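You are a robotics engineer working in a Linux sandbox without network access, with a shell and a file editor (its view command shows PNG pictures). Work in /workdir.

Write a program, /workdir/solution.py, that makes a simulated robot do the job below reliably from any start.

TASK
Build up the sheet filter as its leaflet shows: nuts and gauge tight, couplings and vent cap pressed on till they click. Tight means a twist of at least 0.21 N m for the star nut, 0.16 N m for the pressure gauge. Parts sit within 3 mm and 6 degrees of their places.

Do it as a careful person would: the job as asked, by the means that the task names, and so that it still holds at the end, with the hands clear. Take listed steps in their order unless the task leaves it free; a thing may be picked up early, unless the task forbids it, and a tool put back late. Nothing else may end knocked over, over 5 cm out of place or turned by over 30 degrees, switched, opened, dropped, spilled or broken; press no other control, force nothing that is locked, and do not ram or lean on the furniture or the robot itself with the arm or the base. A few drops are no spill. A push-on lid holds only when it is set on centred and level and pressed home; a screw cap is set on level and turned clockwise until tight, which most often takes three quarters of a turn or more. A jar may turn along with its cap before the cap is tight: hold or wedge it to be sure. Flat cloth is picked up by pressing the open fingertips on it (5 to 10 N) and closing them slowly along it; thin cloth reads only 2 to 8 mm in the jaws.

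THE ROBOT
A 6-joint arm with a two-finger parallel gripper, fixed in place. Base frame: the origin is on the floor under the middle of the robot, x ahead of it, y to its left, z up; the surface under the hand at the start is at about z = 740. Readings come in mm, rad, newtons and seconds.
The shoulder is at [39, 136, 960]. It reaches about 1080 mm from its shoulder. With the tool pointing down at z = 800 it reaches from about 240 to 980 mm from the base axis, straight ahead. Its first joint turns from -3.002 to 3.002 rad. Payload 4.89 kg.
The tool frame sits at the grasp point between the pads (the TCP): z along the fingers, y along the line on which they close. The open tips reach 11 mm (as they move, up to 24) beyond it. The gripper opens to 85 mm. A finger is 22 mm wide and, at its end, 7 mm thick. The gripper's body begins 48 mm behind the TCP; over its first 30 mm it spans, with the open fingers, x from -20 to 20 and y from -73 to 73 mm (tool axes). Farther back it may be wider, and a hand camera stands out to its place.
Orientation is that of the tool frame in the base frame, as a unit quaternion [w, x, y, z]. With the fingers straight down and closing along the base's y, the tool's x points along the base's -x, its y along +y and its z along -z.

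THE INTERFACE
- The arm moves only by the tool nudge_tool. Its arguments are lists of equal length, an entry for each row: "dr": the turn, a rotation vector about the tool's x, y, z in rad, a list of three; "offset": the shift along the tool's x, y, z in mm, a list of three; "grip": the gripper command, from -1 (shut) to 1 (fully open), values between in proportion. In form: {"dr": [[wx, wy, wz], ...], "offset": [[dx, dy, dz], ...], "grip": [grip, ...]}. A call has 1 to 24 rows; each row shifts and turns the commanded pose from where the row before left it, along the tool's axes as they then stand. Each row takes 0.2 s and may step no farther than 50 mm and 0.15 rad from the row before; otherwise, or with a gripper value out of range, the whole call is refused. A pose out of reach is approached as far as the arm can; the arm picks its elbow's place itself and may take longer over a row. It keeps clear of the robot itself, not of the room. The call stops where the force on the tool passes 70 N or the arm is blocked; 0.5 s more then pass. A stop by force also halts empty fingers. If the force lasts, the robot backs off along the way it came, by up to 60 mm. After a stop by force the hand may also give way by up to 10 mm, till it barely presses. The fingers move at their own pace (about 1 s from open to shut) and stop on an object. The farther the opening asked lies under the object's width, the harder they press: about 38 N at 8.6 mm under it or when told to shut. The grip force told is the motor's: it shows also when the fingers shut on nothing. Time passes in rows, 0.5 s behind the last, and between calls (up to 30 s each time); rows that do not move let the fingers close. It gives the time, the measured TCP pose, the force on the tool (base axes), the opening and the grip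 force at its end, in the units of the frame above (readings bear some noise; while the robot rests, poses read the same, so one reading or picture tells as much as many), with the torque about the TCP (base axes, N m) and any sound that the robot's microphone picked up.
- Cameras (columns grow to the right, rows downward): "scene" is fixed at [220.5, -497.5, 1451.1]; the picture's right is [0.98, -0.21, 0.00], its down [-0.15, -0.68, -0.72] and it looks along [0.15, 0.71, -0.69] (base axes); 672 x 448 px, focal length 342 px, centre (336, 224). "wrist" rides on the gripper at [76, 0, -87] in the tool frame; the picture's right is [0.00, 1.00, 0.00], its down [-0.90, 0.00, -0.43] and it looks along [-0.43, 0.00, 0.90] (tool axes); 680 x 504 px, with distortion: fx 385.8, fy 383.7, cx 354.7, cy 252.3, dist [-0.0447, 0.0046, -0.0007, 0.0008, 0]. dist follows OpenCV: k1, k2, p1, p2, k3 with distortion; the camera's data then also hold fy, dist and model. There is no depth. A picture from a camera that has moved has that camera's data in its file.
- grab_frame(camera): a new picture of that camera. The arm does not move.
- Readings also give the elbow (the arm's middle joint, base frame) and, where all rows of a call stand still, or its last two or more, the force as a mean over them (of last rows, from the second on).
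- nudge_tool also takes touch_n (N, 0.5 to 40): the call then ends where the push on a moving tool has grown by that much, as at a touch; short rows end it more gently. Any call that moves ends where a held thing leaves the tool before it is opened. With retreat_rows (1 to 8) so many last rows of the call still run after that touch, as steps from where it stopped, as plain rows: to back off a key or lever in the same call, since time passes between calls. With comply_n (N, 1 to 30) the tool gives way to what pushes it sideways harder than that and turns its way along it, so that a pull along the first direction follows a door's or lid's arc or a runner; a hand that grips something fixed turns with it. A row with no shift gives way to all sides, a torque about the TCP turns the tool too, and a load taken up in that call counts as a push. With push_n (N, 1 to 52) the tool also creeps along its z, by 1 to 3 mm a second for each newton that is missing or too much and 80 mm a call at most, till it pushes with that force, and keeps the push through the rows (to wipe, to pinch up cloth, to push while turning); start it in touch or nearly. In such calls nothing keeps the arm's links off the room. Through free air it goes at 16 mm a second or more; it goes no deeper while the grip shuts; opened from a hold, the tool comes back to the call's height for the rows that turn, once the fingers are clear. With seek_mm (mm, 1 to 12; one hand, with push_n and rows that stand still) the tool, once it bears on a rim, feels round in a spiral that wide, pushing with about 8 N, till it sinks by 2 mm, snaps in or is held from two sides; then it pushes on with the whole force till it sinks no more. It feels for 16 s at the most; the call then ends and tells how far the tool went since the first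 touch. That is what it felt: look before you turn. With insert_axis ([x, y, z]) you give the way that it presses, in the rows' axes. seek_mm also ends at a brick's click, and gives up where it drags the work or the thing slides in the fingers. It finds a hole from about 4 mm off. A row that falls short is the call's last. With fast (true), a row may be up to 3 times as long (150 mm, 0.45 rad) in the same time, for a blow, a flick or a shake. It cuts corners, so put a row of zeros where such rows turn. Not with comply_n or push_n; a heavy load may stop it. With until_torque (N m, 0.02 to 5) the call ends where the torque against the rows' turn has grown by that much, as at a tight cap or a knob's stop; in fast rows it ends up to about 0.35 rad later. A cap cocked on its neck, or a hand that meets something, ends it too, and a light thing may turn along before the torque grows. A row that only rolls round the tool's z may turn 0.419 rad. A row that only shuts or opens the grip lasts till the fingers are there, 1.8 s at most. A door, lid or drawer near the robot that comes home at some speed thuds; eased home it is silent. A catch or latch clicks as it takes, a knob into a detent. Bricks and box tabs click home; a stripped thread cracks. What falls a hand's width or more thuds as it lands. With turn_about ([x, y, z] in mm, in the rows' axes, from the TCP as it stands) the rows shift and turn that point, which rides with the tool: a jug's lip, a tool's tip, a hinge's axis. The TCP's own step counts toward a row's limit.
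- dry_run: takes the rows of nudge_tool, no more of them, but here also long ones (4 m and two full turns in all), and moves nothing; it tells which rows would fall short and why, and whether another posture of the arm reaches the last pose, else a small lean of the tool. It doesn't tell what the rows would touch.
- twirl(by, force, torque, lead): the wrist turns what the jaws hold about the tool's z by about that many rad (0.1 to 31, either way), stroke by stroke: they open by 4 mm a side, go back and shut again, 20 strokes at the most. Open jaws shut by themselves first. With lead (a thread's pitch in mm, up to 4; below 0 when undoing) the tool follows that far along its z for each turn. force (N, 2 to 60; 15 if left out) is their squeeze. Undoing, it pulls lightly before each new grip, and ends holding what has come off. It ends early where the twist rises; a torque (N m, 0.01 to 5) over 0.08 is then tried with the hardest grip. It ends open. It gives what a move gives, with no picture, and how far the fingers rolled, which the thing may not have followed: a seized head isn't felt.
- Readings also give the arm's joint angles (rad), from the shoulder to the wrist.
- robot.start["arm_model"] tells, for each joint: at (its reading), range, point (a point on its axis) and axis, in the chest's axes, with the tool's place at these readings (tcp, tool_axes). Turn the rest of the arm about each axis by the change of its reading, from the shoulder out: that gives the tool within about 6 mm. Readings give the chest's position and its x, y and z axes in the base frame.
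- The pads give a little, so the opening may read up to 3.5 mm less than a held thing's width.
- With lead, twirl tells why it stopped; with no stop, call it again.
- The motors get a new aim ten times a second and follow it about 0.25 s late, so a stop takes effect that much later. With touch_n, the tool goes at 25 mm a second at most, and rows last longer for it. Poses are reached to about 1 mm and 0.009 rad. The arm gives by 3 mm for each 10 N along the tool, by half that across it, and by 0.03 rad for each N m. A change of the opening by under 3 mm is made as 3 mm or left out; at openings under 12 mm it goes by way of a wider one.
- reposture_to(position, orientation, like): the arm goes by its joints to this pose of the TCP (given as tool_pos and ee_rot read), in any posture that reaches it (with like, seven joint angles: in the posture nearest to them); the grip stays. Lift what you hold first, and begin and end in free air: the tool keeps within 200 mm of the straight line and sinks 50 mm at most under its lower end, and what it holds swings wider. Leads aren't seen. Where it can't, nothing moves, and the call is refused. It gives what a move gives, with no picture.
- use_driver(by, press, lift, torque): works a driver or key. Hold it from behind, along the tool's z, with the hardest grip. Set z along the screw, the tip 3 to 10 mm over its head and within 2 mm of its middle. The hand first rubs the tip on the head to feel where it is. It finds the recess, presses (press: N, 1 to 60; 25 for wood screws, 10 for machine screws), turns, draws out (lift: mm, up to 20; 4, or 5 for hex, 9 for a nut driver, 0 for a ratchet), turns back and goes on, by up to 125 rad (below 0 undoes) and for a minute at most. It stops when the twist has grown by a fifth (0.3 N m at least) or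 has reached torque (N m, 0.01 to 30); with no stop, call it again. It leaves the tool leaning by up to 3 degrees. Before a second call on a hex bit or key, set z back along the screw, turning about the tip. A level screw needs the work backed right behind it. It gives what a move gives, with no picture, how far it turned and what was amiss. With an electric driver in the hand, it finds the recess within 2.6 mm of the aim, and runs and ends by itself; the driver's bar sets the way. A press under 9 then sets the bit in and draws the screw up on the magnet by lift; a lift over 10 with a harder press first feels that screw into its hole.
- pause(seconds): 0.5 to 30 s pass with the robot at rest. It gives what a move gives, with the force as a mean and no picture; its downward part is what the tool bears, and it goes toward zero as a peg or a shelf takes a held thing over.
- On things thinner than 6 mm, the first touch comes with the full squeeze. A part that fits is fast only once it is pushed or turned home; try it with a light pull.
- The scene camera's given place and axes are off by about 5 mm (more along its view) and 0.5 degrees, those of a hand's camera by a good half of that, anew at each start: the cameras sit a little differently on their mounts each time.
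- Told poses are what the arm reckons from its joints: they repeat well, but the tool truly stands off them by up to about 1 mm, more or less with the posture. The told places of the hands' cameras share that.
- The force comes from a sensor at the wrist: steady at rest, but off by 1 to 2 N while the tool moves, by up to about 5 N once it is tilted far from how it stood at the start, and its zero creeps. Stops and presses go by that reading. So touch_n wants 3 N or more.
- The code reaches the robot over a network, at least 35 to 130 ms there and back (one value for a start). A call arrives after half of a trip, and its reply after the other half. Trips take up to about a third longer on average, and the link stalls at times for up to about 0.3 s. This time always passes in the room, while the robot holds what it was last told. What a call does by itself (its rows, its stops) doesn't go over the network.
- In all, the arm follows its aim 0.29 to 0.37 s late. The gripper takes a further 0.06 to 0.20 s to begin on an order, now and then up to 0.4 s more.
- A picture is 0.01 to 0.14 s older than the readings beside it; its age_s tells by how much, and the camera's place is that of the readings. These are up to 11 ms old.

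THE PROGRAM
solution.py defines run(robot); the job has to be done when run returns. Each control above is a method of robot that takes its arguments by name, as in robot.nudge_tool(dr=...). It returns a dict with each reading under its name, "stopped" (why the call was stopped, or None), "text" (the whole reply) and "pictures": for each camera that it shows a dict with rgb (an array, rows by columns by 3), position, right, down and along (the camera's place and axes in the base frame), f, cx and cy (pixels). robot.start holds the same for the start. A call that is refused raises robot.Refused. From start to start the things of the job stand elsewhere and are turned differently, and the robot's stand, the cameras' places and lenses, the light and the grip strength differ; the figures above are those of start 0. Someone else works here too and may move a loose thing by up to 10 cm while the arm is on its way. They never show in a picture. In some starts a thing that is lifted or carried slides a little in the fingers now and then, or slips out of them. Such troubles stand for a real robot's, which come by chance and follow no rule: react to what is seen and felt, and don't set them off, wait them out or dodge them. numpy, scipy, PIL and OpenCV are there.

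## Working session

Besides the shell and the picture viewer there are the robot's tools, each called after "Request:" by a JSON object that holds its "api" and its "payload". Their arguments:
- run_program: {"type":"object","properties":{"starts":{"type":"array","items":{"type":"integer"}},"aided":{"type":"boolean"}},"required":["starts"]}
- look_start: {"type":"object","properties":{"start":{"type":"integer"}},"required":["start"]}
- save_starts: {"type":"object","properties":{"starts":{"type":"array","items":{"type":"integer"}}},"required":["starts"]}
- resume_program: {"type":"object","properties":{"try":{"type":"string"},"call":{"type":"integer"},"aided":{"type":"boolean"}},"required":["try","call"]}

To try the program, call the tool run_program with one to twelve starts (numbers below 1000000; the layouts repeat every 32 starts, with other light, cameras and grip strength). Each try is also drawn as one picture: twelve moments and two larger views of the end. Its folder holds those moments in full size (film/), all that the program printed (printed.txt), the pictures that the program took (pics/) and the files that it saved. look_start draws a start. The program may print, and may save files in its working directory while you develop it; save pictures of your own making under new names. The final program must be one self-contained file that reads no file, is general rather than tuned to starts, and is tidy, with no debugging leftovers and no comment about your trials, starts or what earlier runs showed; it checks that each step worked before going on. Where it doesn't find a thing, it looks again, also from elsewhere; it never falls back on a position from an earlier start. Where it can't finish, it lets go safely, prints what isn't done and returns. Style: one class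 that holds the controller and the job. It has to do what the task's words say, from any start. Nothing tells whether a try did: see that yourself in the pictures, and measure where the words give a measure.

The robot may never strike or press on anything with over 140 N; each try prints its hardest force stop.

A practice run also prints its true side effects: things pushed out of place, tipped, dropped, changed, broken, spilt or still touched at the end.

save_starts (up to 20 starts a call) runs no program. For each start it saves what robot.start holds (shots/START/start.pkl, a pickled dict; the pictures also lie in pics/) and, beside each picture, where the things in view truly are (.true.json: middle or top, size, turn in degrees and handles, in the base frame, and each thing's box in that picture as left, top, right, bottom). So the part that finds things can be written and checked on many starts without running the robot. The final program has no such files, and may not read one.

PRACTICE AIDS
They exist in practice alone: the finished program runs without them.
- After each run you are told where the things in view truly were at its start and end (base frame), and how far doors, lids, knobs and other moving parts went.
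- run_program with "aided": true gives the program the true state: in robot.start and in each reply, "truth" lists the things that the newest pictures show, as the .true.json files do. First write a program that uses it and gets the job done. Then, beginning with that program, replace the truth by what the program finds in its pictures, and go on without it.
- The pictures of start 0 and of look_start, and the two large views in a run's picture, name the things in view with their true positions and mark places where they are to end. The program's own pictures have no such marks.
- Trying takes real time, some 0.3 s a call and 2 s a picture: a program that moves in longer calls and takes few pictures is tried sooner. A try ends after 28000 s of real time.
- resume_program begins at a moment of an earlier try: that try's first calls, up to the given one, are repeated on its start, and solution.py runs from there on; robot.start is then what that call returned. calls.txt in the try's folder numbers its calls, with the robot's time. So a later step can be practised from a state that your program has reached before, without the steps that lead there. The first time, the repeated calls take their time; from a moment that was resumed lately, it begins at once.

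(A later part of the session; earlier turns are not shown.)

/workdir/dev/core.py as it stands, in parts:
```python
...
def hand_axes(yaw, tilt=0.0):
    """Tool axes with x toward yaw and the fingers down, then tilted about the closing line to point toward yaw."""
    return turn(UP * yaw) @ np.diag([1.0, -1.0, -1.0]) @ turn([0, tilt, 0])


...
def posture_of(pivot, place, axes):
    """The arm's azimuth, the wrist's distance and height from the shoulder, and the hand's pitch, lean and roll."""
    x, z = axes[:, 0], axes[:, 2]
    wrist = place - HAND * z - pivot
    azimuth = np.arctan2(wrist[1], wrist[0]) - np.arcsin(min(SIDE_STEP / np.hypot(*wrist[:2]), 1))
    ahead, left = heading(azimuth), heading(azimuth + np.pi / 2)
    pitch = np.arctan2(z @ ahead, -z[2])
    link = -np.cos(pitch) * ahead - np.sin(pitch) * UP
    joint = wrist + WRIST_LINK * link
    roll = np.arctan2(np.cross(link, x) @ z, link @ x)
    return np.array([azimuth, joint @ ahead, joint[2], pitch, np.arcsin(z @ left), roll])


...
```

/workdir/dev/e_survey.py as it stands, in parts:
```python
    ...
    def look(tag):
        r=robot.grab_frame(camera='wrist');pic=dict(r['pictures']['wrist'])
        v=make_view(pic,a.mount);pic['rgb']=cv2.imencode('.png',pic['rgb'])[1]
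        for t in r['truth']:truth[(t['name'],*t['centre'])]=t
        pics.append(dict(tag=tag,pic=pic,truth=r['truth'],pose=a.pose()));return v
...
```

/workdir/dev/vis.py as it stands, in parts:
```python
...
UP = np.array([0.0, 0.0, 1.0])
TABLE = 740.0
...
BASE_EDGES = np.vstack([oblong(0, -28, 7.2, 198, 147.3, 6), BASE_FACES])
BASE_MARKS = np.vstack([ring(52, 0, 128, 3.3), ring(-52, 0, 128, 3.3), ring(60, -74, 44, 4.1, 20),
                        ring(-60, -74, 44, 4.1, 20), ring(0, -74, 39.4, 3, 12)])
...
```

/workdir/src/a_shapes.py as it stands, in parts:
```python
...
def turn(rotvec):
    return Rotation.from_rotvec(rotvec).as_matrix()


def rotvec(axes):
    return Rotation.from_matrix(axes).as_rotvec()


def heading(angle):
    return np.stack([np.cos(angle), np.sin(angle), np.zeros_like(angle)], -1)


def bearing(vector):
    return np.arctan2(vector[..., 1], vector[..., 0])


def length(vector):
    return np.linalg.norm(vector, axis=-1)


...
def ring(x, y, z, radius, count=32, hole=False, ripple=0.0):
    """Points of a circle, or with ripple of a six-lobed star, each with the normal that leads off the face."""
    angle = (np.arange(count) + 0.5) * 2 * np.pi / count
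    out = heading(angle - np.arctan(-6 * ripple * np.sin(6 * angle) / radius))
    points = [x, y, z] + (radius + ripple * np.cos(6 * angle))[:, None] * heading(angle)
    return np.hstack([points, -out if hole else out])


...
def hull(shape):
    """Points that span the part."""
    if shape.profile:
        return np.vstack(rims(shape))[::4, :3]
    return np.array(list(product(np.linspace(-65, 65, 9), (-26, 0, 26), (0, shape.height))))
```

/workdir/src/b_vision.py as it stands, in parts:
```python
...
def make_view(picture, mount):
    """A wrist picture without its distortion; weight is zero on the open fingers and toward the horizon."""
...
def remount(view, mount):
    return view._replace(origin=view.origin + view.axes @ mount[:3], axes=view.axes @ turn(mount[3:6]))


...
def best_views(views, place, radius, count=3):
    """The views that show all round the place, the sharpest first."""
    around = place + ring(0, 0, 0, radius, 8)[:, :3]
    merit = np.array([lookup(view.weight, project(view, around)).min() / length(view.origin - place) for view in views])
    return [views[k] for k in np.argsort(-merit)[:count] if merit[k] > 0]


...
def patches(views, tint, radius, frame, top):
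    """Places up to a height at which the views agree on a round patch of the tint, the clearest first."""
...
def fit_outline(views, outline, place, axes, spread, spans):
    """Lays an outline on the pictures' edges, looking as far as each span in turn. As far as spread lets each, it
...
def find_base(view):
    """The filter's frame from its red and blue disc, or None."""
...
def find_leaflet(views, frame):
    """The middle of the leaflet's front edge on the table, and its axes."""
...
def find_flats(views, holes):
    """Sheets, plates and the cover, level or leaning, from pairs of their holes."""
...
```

View /workdir/dev/a.png

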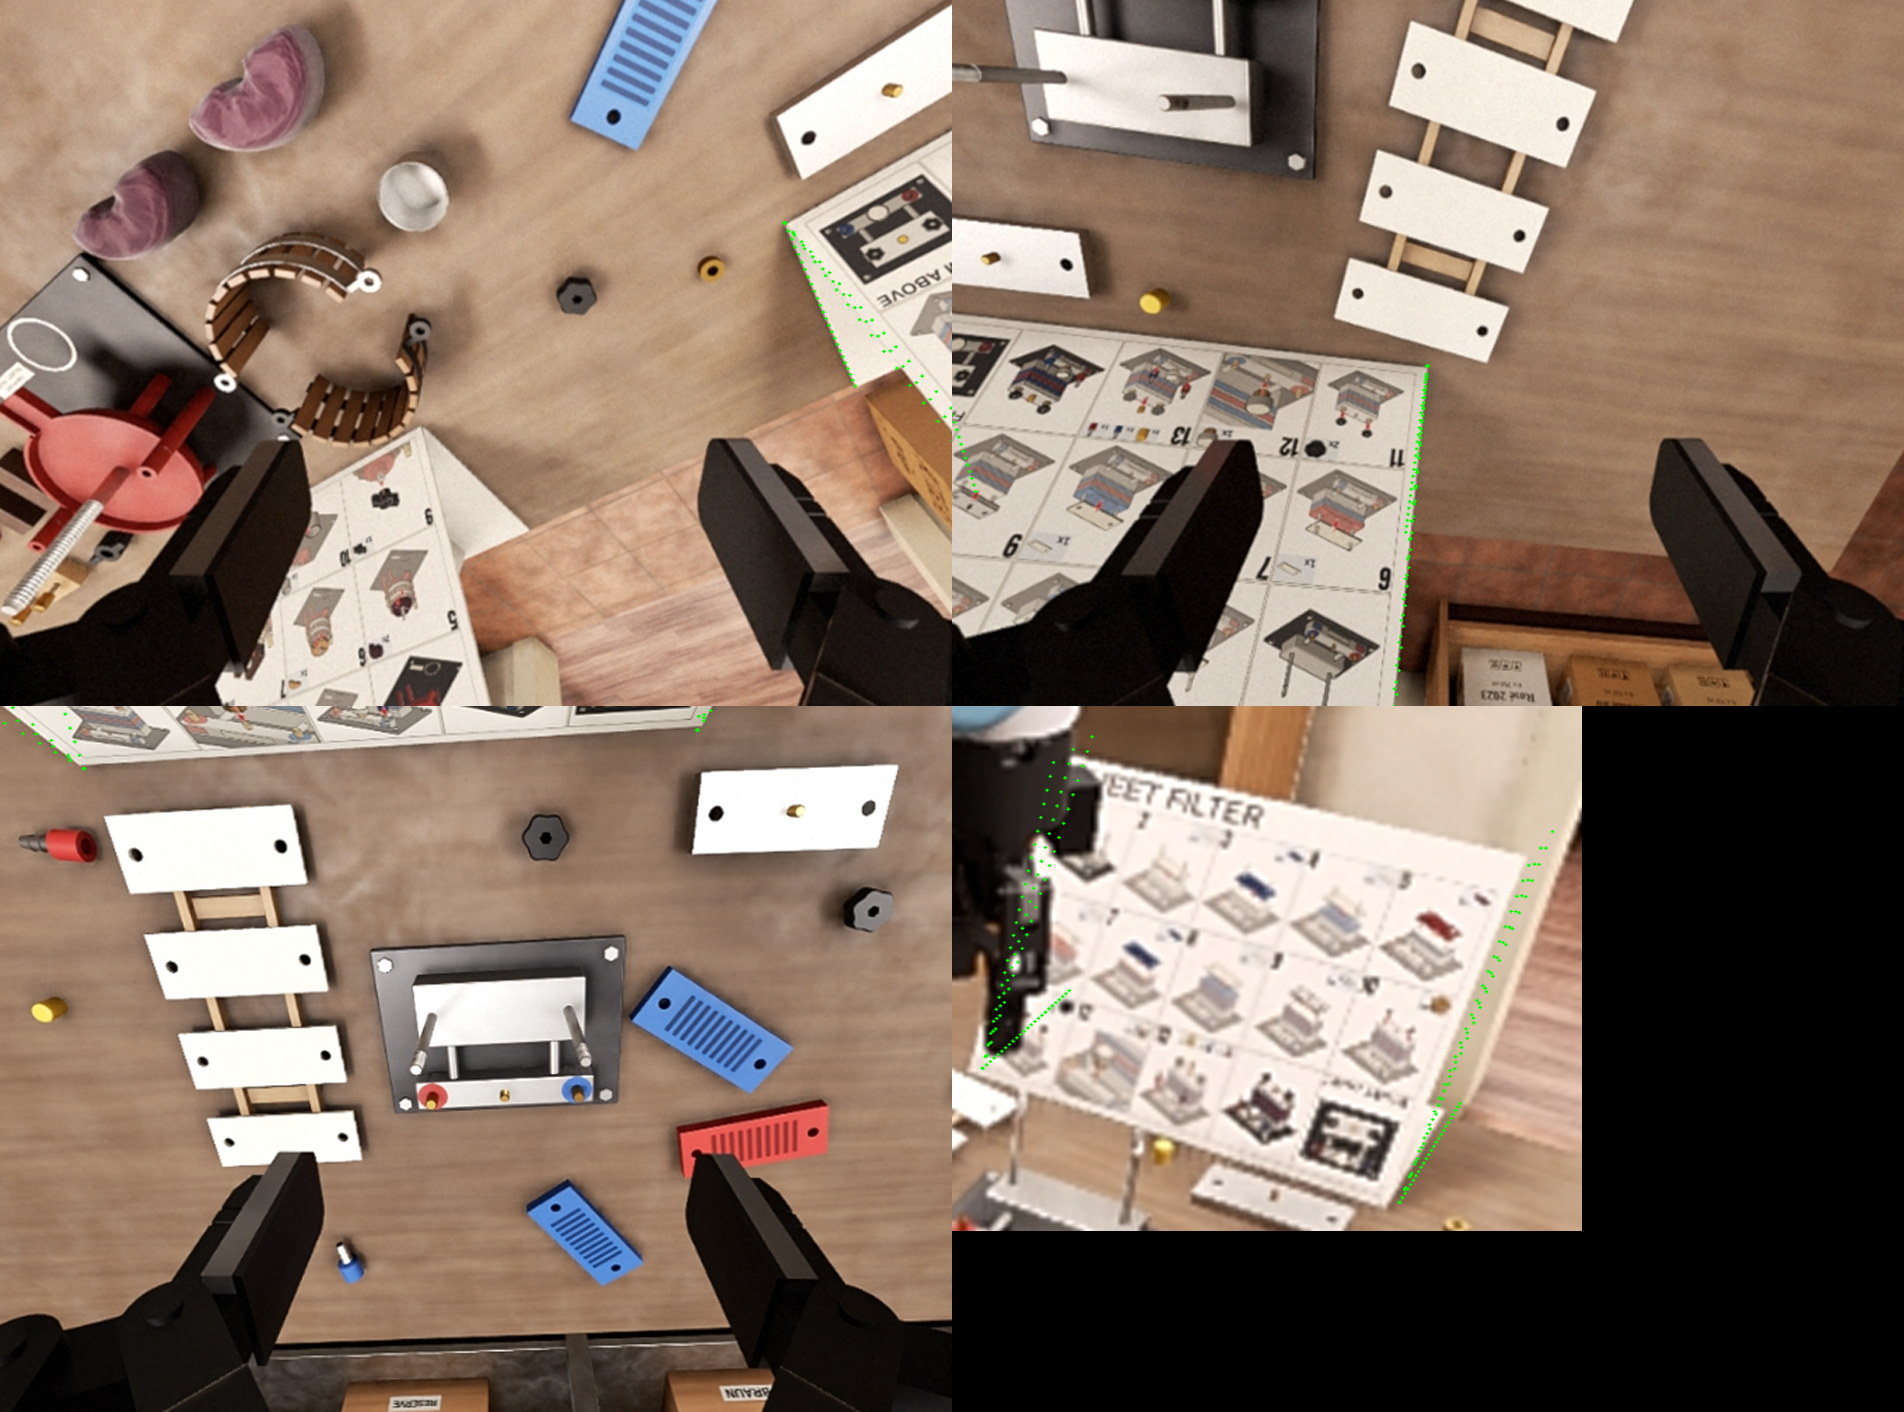

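```bash
cd /workdir; export OMP_NUM_THREADS=1 OPENBLAS_NUM_THREADS=1; cat > src/c_arm.py <<'E'


# ---------------------------------------------------------------- the arm and what is in its way

PIVOT = np.array([60.0, 0.0, 960.0])
UPPER_ARM, FOREARM, SIDE_STEP, WRIST_LINK, HAND = 425.0, 392.0, 134.0, 100.0, 242.0
STRETCH, ROLL_LIMIT, CAMERA = 813.0, 2.97, np.array([76.0, 0.0, -87.0])
Posture = namedtuple("Posture", "azimuth distance height pitch lean roll")


def hand_axes(yaw, tilt=0.0):
    """Tool axes with x toward yaw and the fingers down, then tilted about the closing line to point toward yaw."""
    ahead, tilt = heading(np.asarray(yaw + 0.0 * tilt)), np.asarray(tilt + 0.0 * yaw)[..., None]
    x, z = ahead * np.cos(tilt) + UP * np.sin(tilt), ahead * np.sin(tilt) - UP * np.cos(tilt)
    return np.stack([x, np.cross(z, x), z], -1)


def tip_reach(opening):
    return np.sqrt(57.1 ** 2 - (opening / 2 - 4.9) ** 2) - 32.0


def posture_of(place, axes):
    """The arm's azimuth, the wrist's distance and height from the shoulder, and the hand's pitch, lean and roll."""
    x, z = axes[..., 0], axes[..., 2]
    wrist = place - HAND * z - PIVOT
    azimuth = bearing(wrist) - np.arcsin(np.minimum(SIDE_STEP / length(wrist[..., :2]), 1))
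    ahead = heading(azimuth)
    pitch = np.arctan2(np.vecdot(z, ahead), -z[..., 2])
    link = -ahead * np.cos(pitch)[..., None] - UP * np.sin(pitch)[..., None]
    joint = wrist + WRIST_LINK * link
    return Posture(azimuth, np.vecdot(joint, ahead), joint[..., 2], pitch, np.arcsin(np.vecdot(z, np.cross(UP, ahead))),
                   np.arctan2(np.vecdot(np.cross(link, x), z), np.vecdot(link, x)))


def axes_of(posture):
    ahead = heading(posture.azimuth)
    pitch, lean, roll = (angle[..., None] for angle in posture[3:])
    link = -np.cos(pitch) * ahead - np.sin(pitch) * UP
    z = np.cos(lean) * (np.sin(pitch) * ahead - np.cos(pitch) * UP) + np.sin(lean) * np.cross(UP, ahead)
    x = np.cos(roll) * link + np.sin(roll) * np.cross(z, link)
    return np.stack([x, np.cross(z, x), z], -1)


def within_reach(places, axes):
    posture = posture_of(places, axes)
    return (np.hypot(posture.distance, posture.height) < STRETCH) & (posture.distance > 150) & (abs(posture.roll) < ROLL_LIMIT)


def hand_balls(opening):
    """The gripper and its camera as balls (x, y, z, radius) in the tool's frame."""
    half, tip = opening / 2, tip_reach(opening)
    finger = [(x, half + y, tip - z, 0) for x, y, z in product((-11, 0, 11), (0, 7.5), (0, 12, 24))]
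    finger += [(x, y, z, radius) for x in (-8, 8) for y, z, radius in (
        (half + 5, tip - 36, 6), (half + 18, tip - 49, 10), (half + 16, tip - 62, 10), (half / 2 + 38, -62, 11),
        (half / 8 + 54, -78, 13), (0, -62, 13), (28, -66, 13))]
    body = [(0, 0, z, 40) for z in (-120, -155, -195)] + [(0, 0, -242, 48), (50, 0, -112, 14)]
    boxes = [(79, 8, -96, 18), (-46, 10, -95, 16)]
    return np.array(finger + boxes + [(x, -y, z, radius) for x, y, z, radius in finger + boxes] + body)


def robot_balls(places, axes, opening, load=()):
    """The hand, the points of its load and the arm's links as balls, for each of many poses."""
    hand = np.vstack([hand_balls(opening), *([*point, 0] for point in load)])
    posture = posture_of(places, axes)
    ahead = heading(posture.azimuth)
    left, span = np.cross(UP, ahead), np.hypot(posture.distance, posture.height)
    rise = np.arctan2(posture.height, posture.distance) + np.arccos(
        np.clip((UPPER_ARM ** 2 + span ** 2 - FOREARM ** 2) / (2 * UPPER_ARM * span), -1, 1))
    upper = UPPER_ARM * (np.cos(rise)[:, None] * ahead + np.sin(rise)[:, None] * UP)
    elbow, wrist = PIVOT + upper, PIVOT + posture.distance[:, None] * ahead + posture.height[:, None] * UP
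    links = [(wrist + side * left, 48) for side in (0, 65, SIDE_STEP)] + [(elbow + side * left, 58) for side in (0, 70, 140)]
    links += [(elbow + (wrist - elbow) * share, 42) for share in np.linspace(0.12, 0.88, 8)]
    links += [(PIVOT + 138 * left + upper * share, 50) for share in np.linspace(0.5, 0.9, 5)]
    centres = np.concatenate([places[:, None] + hand[:, :3] @ np.swapaxes(axes, 1, 2),
                              np.stack([centre for centre, _ in links], 1)], 1)
    return centres, np.concatenate([hand[:, 3], [radius for _, radius in links]])


def box(frame, x, y, long, wide, top):
    """An upright block on the table: its middle, the direction and half of its length, half its width, its top."""
    middle = frame.place + frame.axes @ [x, y, 0]
    return middle[:2], heading(bearing(frame.axes[:, 0]))[:2], long / 2, wide / 2, TABLE + top


def part_boxes(part):
    """Blocks that cover a part as it lies: a leaning one in slices."""
    shape = SHAPES[part.kind]
    points = hull(shape)
    along = part.axes[:, 2 if shape.profile and abs(part.axes[2, 2]) < 0.9 else 0]
    frame = Part(part.kind, part.place * [1, 1, 0] + TABLE * UP, turn(UP * bearing(along)), 0)
    slices = [points] if shape.profile else [points[abs(points[:, 0] - x) < 17] for x in np.linspace(-48.75, 48.75, 4)]
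    if part.kind == "cover":
        slices.append(ring(0, 0, 25, 4, 4)[:, :3])
    boxes = []
    for piece in slices:
        local = (part.place + piece @ part.axes.T - frame.place) @ frame.axes
        low, high = local.min(0), local.max(0)
        boxes.append(box(frame, *(low + high)[:2] / 2, *(high - low)[:2], high[2]))
    return boxes


def lift_needed(centres, radii, boxes, margin):
    """How far each set of balls has to rise to clear the table and the blocks by the margin; below 0 if it does."""
    radii = np.broadcast_to(radii + margin, centres.shape[:-1])
    sunk = radii - centres[..., 2]
    lift = TABLE + sunk
    for middle, along, half_long, half_wide, top in boxes:
        near = (top + sunk > 0) & (abs(centres[..., 0] - middle[0]) < half_long + half_wide + radii)
        offset, radius = centres[near][:, :2] - middle, radii[near]
        gap = np.hypot(np.maximum(abs(offset @ along) - half_long, 0),
                       np.maximum(abs(offset @ [-along[1], along[0]]) - half_wide, 0))
        above = top + sunk[near] - radius + np.sqrt(np.maximum(radius ** 2 - gap ** 2, 0))
        lift[near] = np.maximum(lift[near], np.where(gap <= radius, above, -np.inf))
    return lift.max(-1)


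def grip_depth(shape, place, axes):
    """How deep the part's gripped side lies within the pads, for tool poses in the part's frame."""
    if shape.profile:
        tops = [0] + [top for _, top in shape.profile]
        k = np.searchsorted(tops, shape.grip)
        side = np.linspace(tops[k - 1], tops[k], 12)[:, None] * UP
    else:
        side = np.array(list(product(np.linspace(-60, 60, 31), [0], np.linspace(0, shape.height, 4))))
    local = (side - place[:, None]) @ axes
    return np.minimum(11 - abs(local[..., 0]), tip_reach(shape.width) - local[..., 2]).max(1)
E
cat > src/d_job.py <<'E'


# ---------------------------------------------------------------- the job

# x, y, seat: where the part's foot ends in the filter's frame; post: the top of what it goes over; yaw: the
# direction of the tool's x there; finish: how it is made fast.
Step = namedtuple("Step", "kind x y seat post yaw finish")
STACK = [("sheet", 38), ("blue plate", 42), ("sheet", 54), ("red plate", 58), ("sheet", 70), ("blue plate", 74),
         ("sheet", 86), ("cover", 90)]
STEPS = [Step(kind, 0, 0, seat, 128, 0, "lay") for kind, seat in STACK] + [
    Step("collar", 52, 0, 104, 128, 0, "lay"), Step("collar", -52, 0, 104, 128, 0, "lay"),
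    Step("nut", 52, 0, 113, 128, 0, "twirl"), Step("nut", -52, 0, 113, 128, 0, "twirl"),
    Step("gauge", 0, -74, 30, 39.5, np.pi / 2, "screw"), Step("vent cap", 0, 0, 104, 115, 0, "press"),
    Step("blue coupling", 60, -74, 30, 44, np.pi / 2, "press"), Step("red coupling", -60, -74, 30, 44, np.pi / 2, "press")]
NUT_TWIST, GAUGE_TWIST, THREAD_PITCH = 0.32, 0.24, 1.25
SURVEY_HEIGHT, TRIES = 1075.0, 14
# pitch: the fingers' angle to the part's axis; square: the part can be mounted from this grasp.
Grasp = namedtuple("Grasp", "place axes opening pitch square")


class FilterBuilder:
    """Finds the filter and its parts with the wrist camera and puts them together. A step that goes wrong raises
    RuntimeError and is begun again from a new look."""

    def __init__(self, robot):
        self.robot, self.state = robot, robot.start
        self.aim, self.aim_axes = self.pose()
        self.opening = 85.0
        self.mount = np.zeros(6)
        self.base = self.leaflet = self.held = None
        self.loose, self.fitted, self.rails = [], [], []
        self.zone = None
        self.setbacks = 0

    # ------------------------------------------------------------ moving

    def pose(self):
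        w, x, y, z = self.state["ee_rot"]
        return np.array(self.state["tool_pos"], float), Rotation.from_quat([x, y, z, w]).as_matrix()

    def follow(self, poses, step=40.0, **options):
        """Leads the tool through the poses, keeping track of its aim; tells whether it got to the last one."""
        rows, (place, axes) = [], (self.aim, self.aim_axes)
        for goal, goal_axes in poses:
            twist = rotvec(axes.T @ goal_axes)
            count = int(max(length(goal - place) / step, length(twist) / 0.145)) + 1
            rows += [(place + (goal - place) * share, axes @ turn(twist * share)) for share in np.arange(1, count + 1) / count]
            place, axes = goal, goal_axes
        for first in range(0, len(rows), 24):
            turns, shifts, start = [], [], self.aim
            for place, axes in rows[first:first + 24]:
                turns.append(rotvec(self.aim_axes.T @ axes).tolist())
                shifts.append((self.aim_axes.T @ (place - self.aim)).tolist())
                self.aim, self.aim_axes = place, axes
            grip = [float(np.clip(self.opening / 42.5 - 1, -1, 1))] * len(turns)
            self.state = self.robot.nudge_tool(dr=turns, offset=shifts, grip=grip, **options)
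            arrived = self.track_aim(start, options)
            self.check_hold()
            if not arrived:
                return False
        return True

    def track_aim(self, start, options):
        """Brings the aim in line with the measured pose after a call; tells whether the call ran to its end."""
        place, axes = self.pose()
        way = self.aim - start
        if self.state["stopped"] and "touch_n" in options and length(way) > 0.01:
            self.aim = start + way * ((place - start) @ way) / (way @ way)
        miss, twist = place - self.aim, rotvec(self.aim_axes.T @ axes)
        if length(miss) > 4 or length(twist) > 0.04 or "push_n" in options:
            self.aim, self.aim_axes = place, axes
            return False
        if not options and length(self.state["contact_force"]) < 3:
            self.aim = self.aim + miss * (1 if length(miss) > 1.5 else 0.2)
            self.aim_axes = self.aim_axes @ turn(twist * (1 if length(twist) > 0.012 else 0.2))
        return not self.state["stopped"]

    def check_hold(self):
        if self.held and (self.state["gripper_force"] < 3 or "left the tool" in (self.state["stopped"] or "")):
            kind = self.held.kind
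            self.let_go(fallen=True)
            raise RuntimeError(f"the {kind} slipped out of the fingers")

    def slide(self, place, axes=None, **options):
        return self.follow([(place, self.aim_axes if axes is None else axes)], **options)

    def set_jaws(self, opening):
        self.opening = opening
        self.slide(self.aim)

    def travel(self, place, axes):
        """Goes to a pose round or over what is in the way; a load is kept low."""
        margin, stride = (14, 22) if self.held else (28, 30)
        load = self.held.place + hull(SHAPES[self.held.kind]) @ self.held.axes.T if self.held else ()
        start, end = np.array(posture_of(self.aim, self.aim_axes)), np.array(posture_of(place, axes))
        way, boxes, routes = place - self.aim, self.obstacles(), []
        for bend in (0, 0.2, -0.2, 0.45, -0.45):
            count = int(max(length(way[:2]) * (1 + abs(bend)) / stride, np.abs(end - start)[3:].max() / 0.13)) + 1
            share = np.linspace(0, 1, count + 1)[:, None]
            places = self.aim + way * share + np.cross(UP, way) * bend * np.sin(np.pi * share)
            if self.held:
                places[1:-1, 2] = min(self.aim[2], place[2])
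            turns = axes_of(Posture(*(start + (end - start) * share).T))
            for _ in range(3):
                lift = lift_needed(*robot_balls(places, turns, self.opening, load), boxes, margin)
                places[:, 2] += np.maximum(lift, 0)
            apart = np.abs(np.subtract.outer(*[np.arange(count + 1)] * 2))
            places[:, 2] = np.max(places[:, 2] - 35 * np.maximum(apart - 1, 0), 1)
            posture = posture_of(places, turns)
            beyond = np.maximum(posture.distance - np.sqrt(np.maximum(STRETCH ** 2 - posture.height ** 2, 0)), 0)
            places -= beyond[:, None] * heading(posture.azimuth)
            effort = np.sum(places[:, 2] - min(self.aim[2], place[2]) + 40 + 20 * beyond + 1e3 * (posture.distance < 150))
            routes.append((effort, list(zip(places, turns))))
        self.follow(min(routes, key=lambda route: route[0])[1] + [(place, axes)], step=1.6 * stride)
        if self.state["stopped"] or length(self.aim - place) > 4 or length(rotvec(self.aim_axes.T @ axes)) > 0.04:
            raise RuntimeError("the arm did not get where it was sent: " + (self.state["stopped"] or "out of reach"))

    # ------------------------------------------------------------ what stands on the table

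    def obstacles(self, without=None):
        boxes = list(self.rails)
        if self.base:
            boxes += [box(self.base, *size) for size in (
                (0, -28, 200, 150, 11), (0, 0, 129, 51, 38), (0, -74, 147, 25, 31), (0, -74, 8, 8, 40), (0, -44, 70, 38, 24),
                (52, 0, 8, 8, 128), (-52, 0, 8, 8, 128), (60, -74, 10, 10, 44), (-60, -74, 10, 10, 44))]
        if self.leaflet:
            boxes += [box(self.leaflet, 0, (y + 145) / 2, 422, 145 - y, min(2 * y + 16, 266)) for y in range(-2, 130, 6)]
            boxes.append(box(self.leaflet, 0, 97, 422, 196, 6))
        for part in self.loose + self.fitted:
            if part is not without:
                boxes += part_boxes(part)
        return boxes

    def fence(self):
        """Blocks for whatever stands to the left and right of the job's own things."""
        return [box(self.base, edge + side * 540, 0, 1000, 2000, 75) for edge, side in zip(self.zone[:, 0], (-1, 1))]

    def goal(self, step):
        return Part(step.kind, self.base.place + self.base.axes @ [step.x, step.y, step.seat], self.base.axes, 1)

    def mounting_axes(self, step):
        options = hand_axes(bearing(self.base.axes[:, 0]) + step.yaw + np.array([0, np.pi]))
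        return options[np.abs(posture_of(self.goal(step).place, options).roll).argmin()]

    def forget(self, part):
        self.loose = [other for other in self.loose if other is not part]

    def let_go(self, fallen=False):
        """Notes that the held part is no longer held, and where it should be now."""
        place, axes = self.pose()
        part = self.held._replace(place=place + axes @ self.held.place, axes=axes @ self.held.axes, score=np.inf)
        if fallen:
            part = part._replace(place=np.array([*part.place[:2], TABLE]))
        self.loose.append(part)
        self.held = None
        return part

    # ------------------------------------------------------------ looking

    def snap(self):
        return make_view(self.robot.grab_frame(camera="wrist")["pictures"]["wrist"], self.mount)

    def overlook(self, target):
        """A view of a place on the table from above everything on it."""
        azimuth, distance = bearing(target - PIVOT), length((target - PIVOT)[:2]) - 15
        near = np.clip(distance, 330, 810)
        self.opening = 85
        self.travel(np.array([*(PIVOT + near * heading(azimuth))[:2], SURVEY_HEIGHT]),
                    hand_axes(azimuth + np.pi, np.arctan2(near - distance, SURVEY_HEIGHT - TABLE)))
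        return self.snap()

    def survey(self):
        rows = [(-250, np.linspace(-440, 380, 4)), (-40, np.linspace(380, -440, 5)), (170, np.linspace(-440, 380, 4))]
        return [self.overlook(self.base.place + self.base.axes @ [x, y, 0]) for y, row in rows for x in row]

    def look_at(self, target, distance, prefer):
        """Two views of a place, side by side, with the tool as near to the preferred axes as is free."""
        axes = hand_axes(*np.radians(list(product(range(0, 360, 10), range(-20, 56, 5)))).T)
        cost = length(rotvec(prefer.T @ axes)) + 6 * (1 + axes[:, 2, 2])
        boxes = self.obstacles()
        offsets = np.array([[15, side * (0.2 * distance + 25), distance] for side in (1, -1)])
        for offset in offsets:
            places = target - axes @ offset
            sight = places[:, None] + np.linspace(CAMERA, offset, 20)[:-2] @ np.swapaxes(axes, 1, 2)
            cost += 100 * ~within_reach(places, axes) + 2 * (lift_needed(sight, 0, boxes, 6) > 0)
            cost += np.maximum(lift_needed(*robot_balls(places, axes, 85), boxes, 12), 0)
        if cost.min() >= 100:
            return []
        views, best = [], axes[cost.argmin()]
        for offset in offsets:
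            self.travel(target - best @ offset, best) if self.opening == 85 else self.open_and_travel(target - best @ offset, best)
            views.append(self.snap())
        return views

    def find_filter(self):
        found = find_base(make_view(self.state["pictures"]["wrist"], self.mount))
        self.slide(np.array([*self.aim[:2], max(self.aim[2], SURVEY_HEIGHT)]))
        azimuth = bearing(self.aim - PIVOT)
        for distance, aside in product((690, 480, 900), (0, 0.4, 0.8, -0.4, -0.8, 1.2, -1.2)):
            found = found or find_base(self.overlook(PIVOT + distance * heading(np.clip(azimuth + aside, -2.4, 2.4))))
        if not found:
            raise RuntimeError("the filter is nowhere to be seen")
        self.base = Part("base", np.array([*found.place[:2], TABLE]), found.axes, found.hits)

    def calibrate(self, far_views):
        """Measures the filter's place and how the camera sits on its mount together, from views all round."""
        last = self.mounting_axes(STEPS[0])
        middle = self.base.place + self.base.axes @ [0, -30, 0]
        turns = [turn(UP * k * np.pi / 2) @ last for k in range(4)]
        views = []
        for k, axes in enumerate(sorted(turns, key=lambda axes: posture_of(middle, axes).roll)):
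            place = middle + axes @ [(-10, 60, -215), (-10, -60, -250), (-10, -60, -215), (-10, 60, -250)][k]
            if within_reach(place, axes):
                self.travel(place, axes)
                views.append(self.snap())
        self.travel(self.base.place + last @ [0, 0, -185], last)
        views.append(self.snap())
        fit = self.base
        for outline, spans, far in ((BASE_EDGES, (12, 8, 5, 3, 2), []), (BASE_MARKS, (2.5, 1.5, 1), far_views)):
            seen = [remount(view, self.mount) for view in views + best_views(far, middle + 50 * UP, 70)]
            fit = fit_outline(seen, outline, fit.place, fit.axes, [6, 6, 0, 0, 0, 0.03, 0.3, 3, 3, 6] + [0.005] * 3, spans)
            self.mount = self.mount + fit.mount
        if fit.hits < 0.6:
            self.mount = np.zeros(6)
            raise RuntimeError("the filter could not be measured")
        self.base = Part("base", fit.place, fit.axes, fit.hits)

    def detect(self, views, kind, boxes, top):
        """The parts of a kind that the views show outside the given blocks, the clearest first."""
        def clear(places):
            return places[lift_needed(places[:, None], 0, boxes, 0) < 7]

        shape = SHAPES[kind]
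        if not shape.profile:
            found = [part for part in find_flats(views, clear(patches(views, "dark", 4.5, self.base, top))) if part.kind == kind]
        else:
            places = np.vstack([clear(patches(views, tint, radius, self.base, top))[:14] for tint, radius in shape.cues])
            found = [find_turned(views, kind, place) for place in places]
        parts = []
        for part in sorted(filter(None, found), key=lambda part: -part.score):
            if len(clear(middle_of(part)[None])) and all(length(middle_of(part) - middle_of(other)) > 14 for other in parts):
                parts.append(part)
        return parts

    def take_stock(self, views, top):
        """Maps the leaflet and every part that is still to be fitted."""
        self.leaflet, self.loose = find_leaflet(views, self.base), []
        wanted = [step.kind for step in STEPS[len(self.fitted):]]
        for kind in dict.fromkeys(wanted):
            self.loose += self.detect(views, kind, self.obstacles(), top)[:wanted.count(kind)]
        if self.zone is None:
            points = np.vstack([part.place + hull(SHAPES[part.kind]) @ part.axes.T for part in self.loose] + [self.base.place])
            local = (points - self.base.place) @ self.base.axes
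            self.zone = np.array([local.min(0), local.max(0)])
            self.rails = [box(part, x, 0, 9, 84, 12) for part in self.loose for x in (-30, 30)
                          if part.kind == "sheet" and part.place[2] > TABLE + 6]

    def inspect(self, part, distance, prefer):
        """Looks for a part round its place on the map, and puts the map right if it is seen."""
        target = middle_of(part)
        views = self.look_at(target, distance, prefer)
        found = self.detect(views, part.kind, self.obstacles(part), 144) if views else []
        if not found:
            return None
        seen = max(found, key=lambda other: other.score - length(middle_of(other) - target) / 2000)._replace(score=part.score)
        self.forget(part)
        self.loose.append(seen)
        return seen

    def locate(self, kind):
        """A part of the kind as seen from close by. Where it is not, the search widens to the whole table."""
        for whole_table in (False, True):
            if whole_table:
                self.take_stock(self.survey(), 144)
            parts = [part for part in self.loose if part.kind == kind]
            if not parts:
                continue
            part = max(parts, key=lambda part: part.score)
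            grasps = self.grasps(part)
            prefer = grasps[0].axes if grasps else self.aim_axes
            for distance, yaw in ((120, 0), (250, 0), (250, 2.1), (250, -2.1)):
                seen = self.inspect(part, distance, turn(UP * yaw) @ prefer)
                if seen and (distance > 120 or length(seen.place - part.place) > 50):
                    part, seen = seen, self.inspect(seen, 120, prefer)
                if seen:
                    return seen
        raise RuntimeError(f"no {kind} is to be seen")
E
python -c "import numpy;print(numpy.__version__)"
```

```text
2.3.5
```

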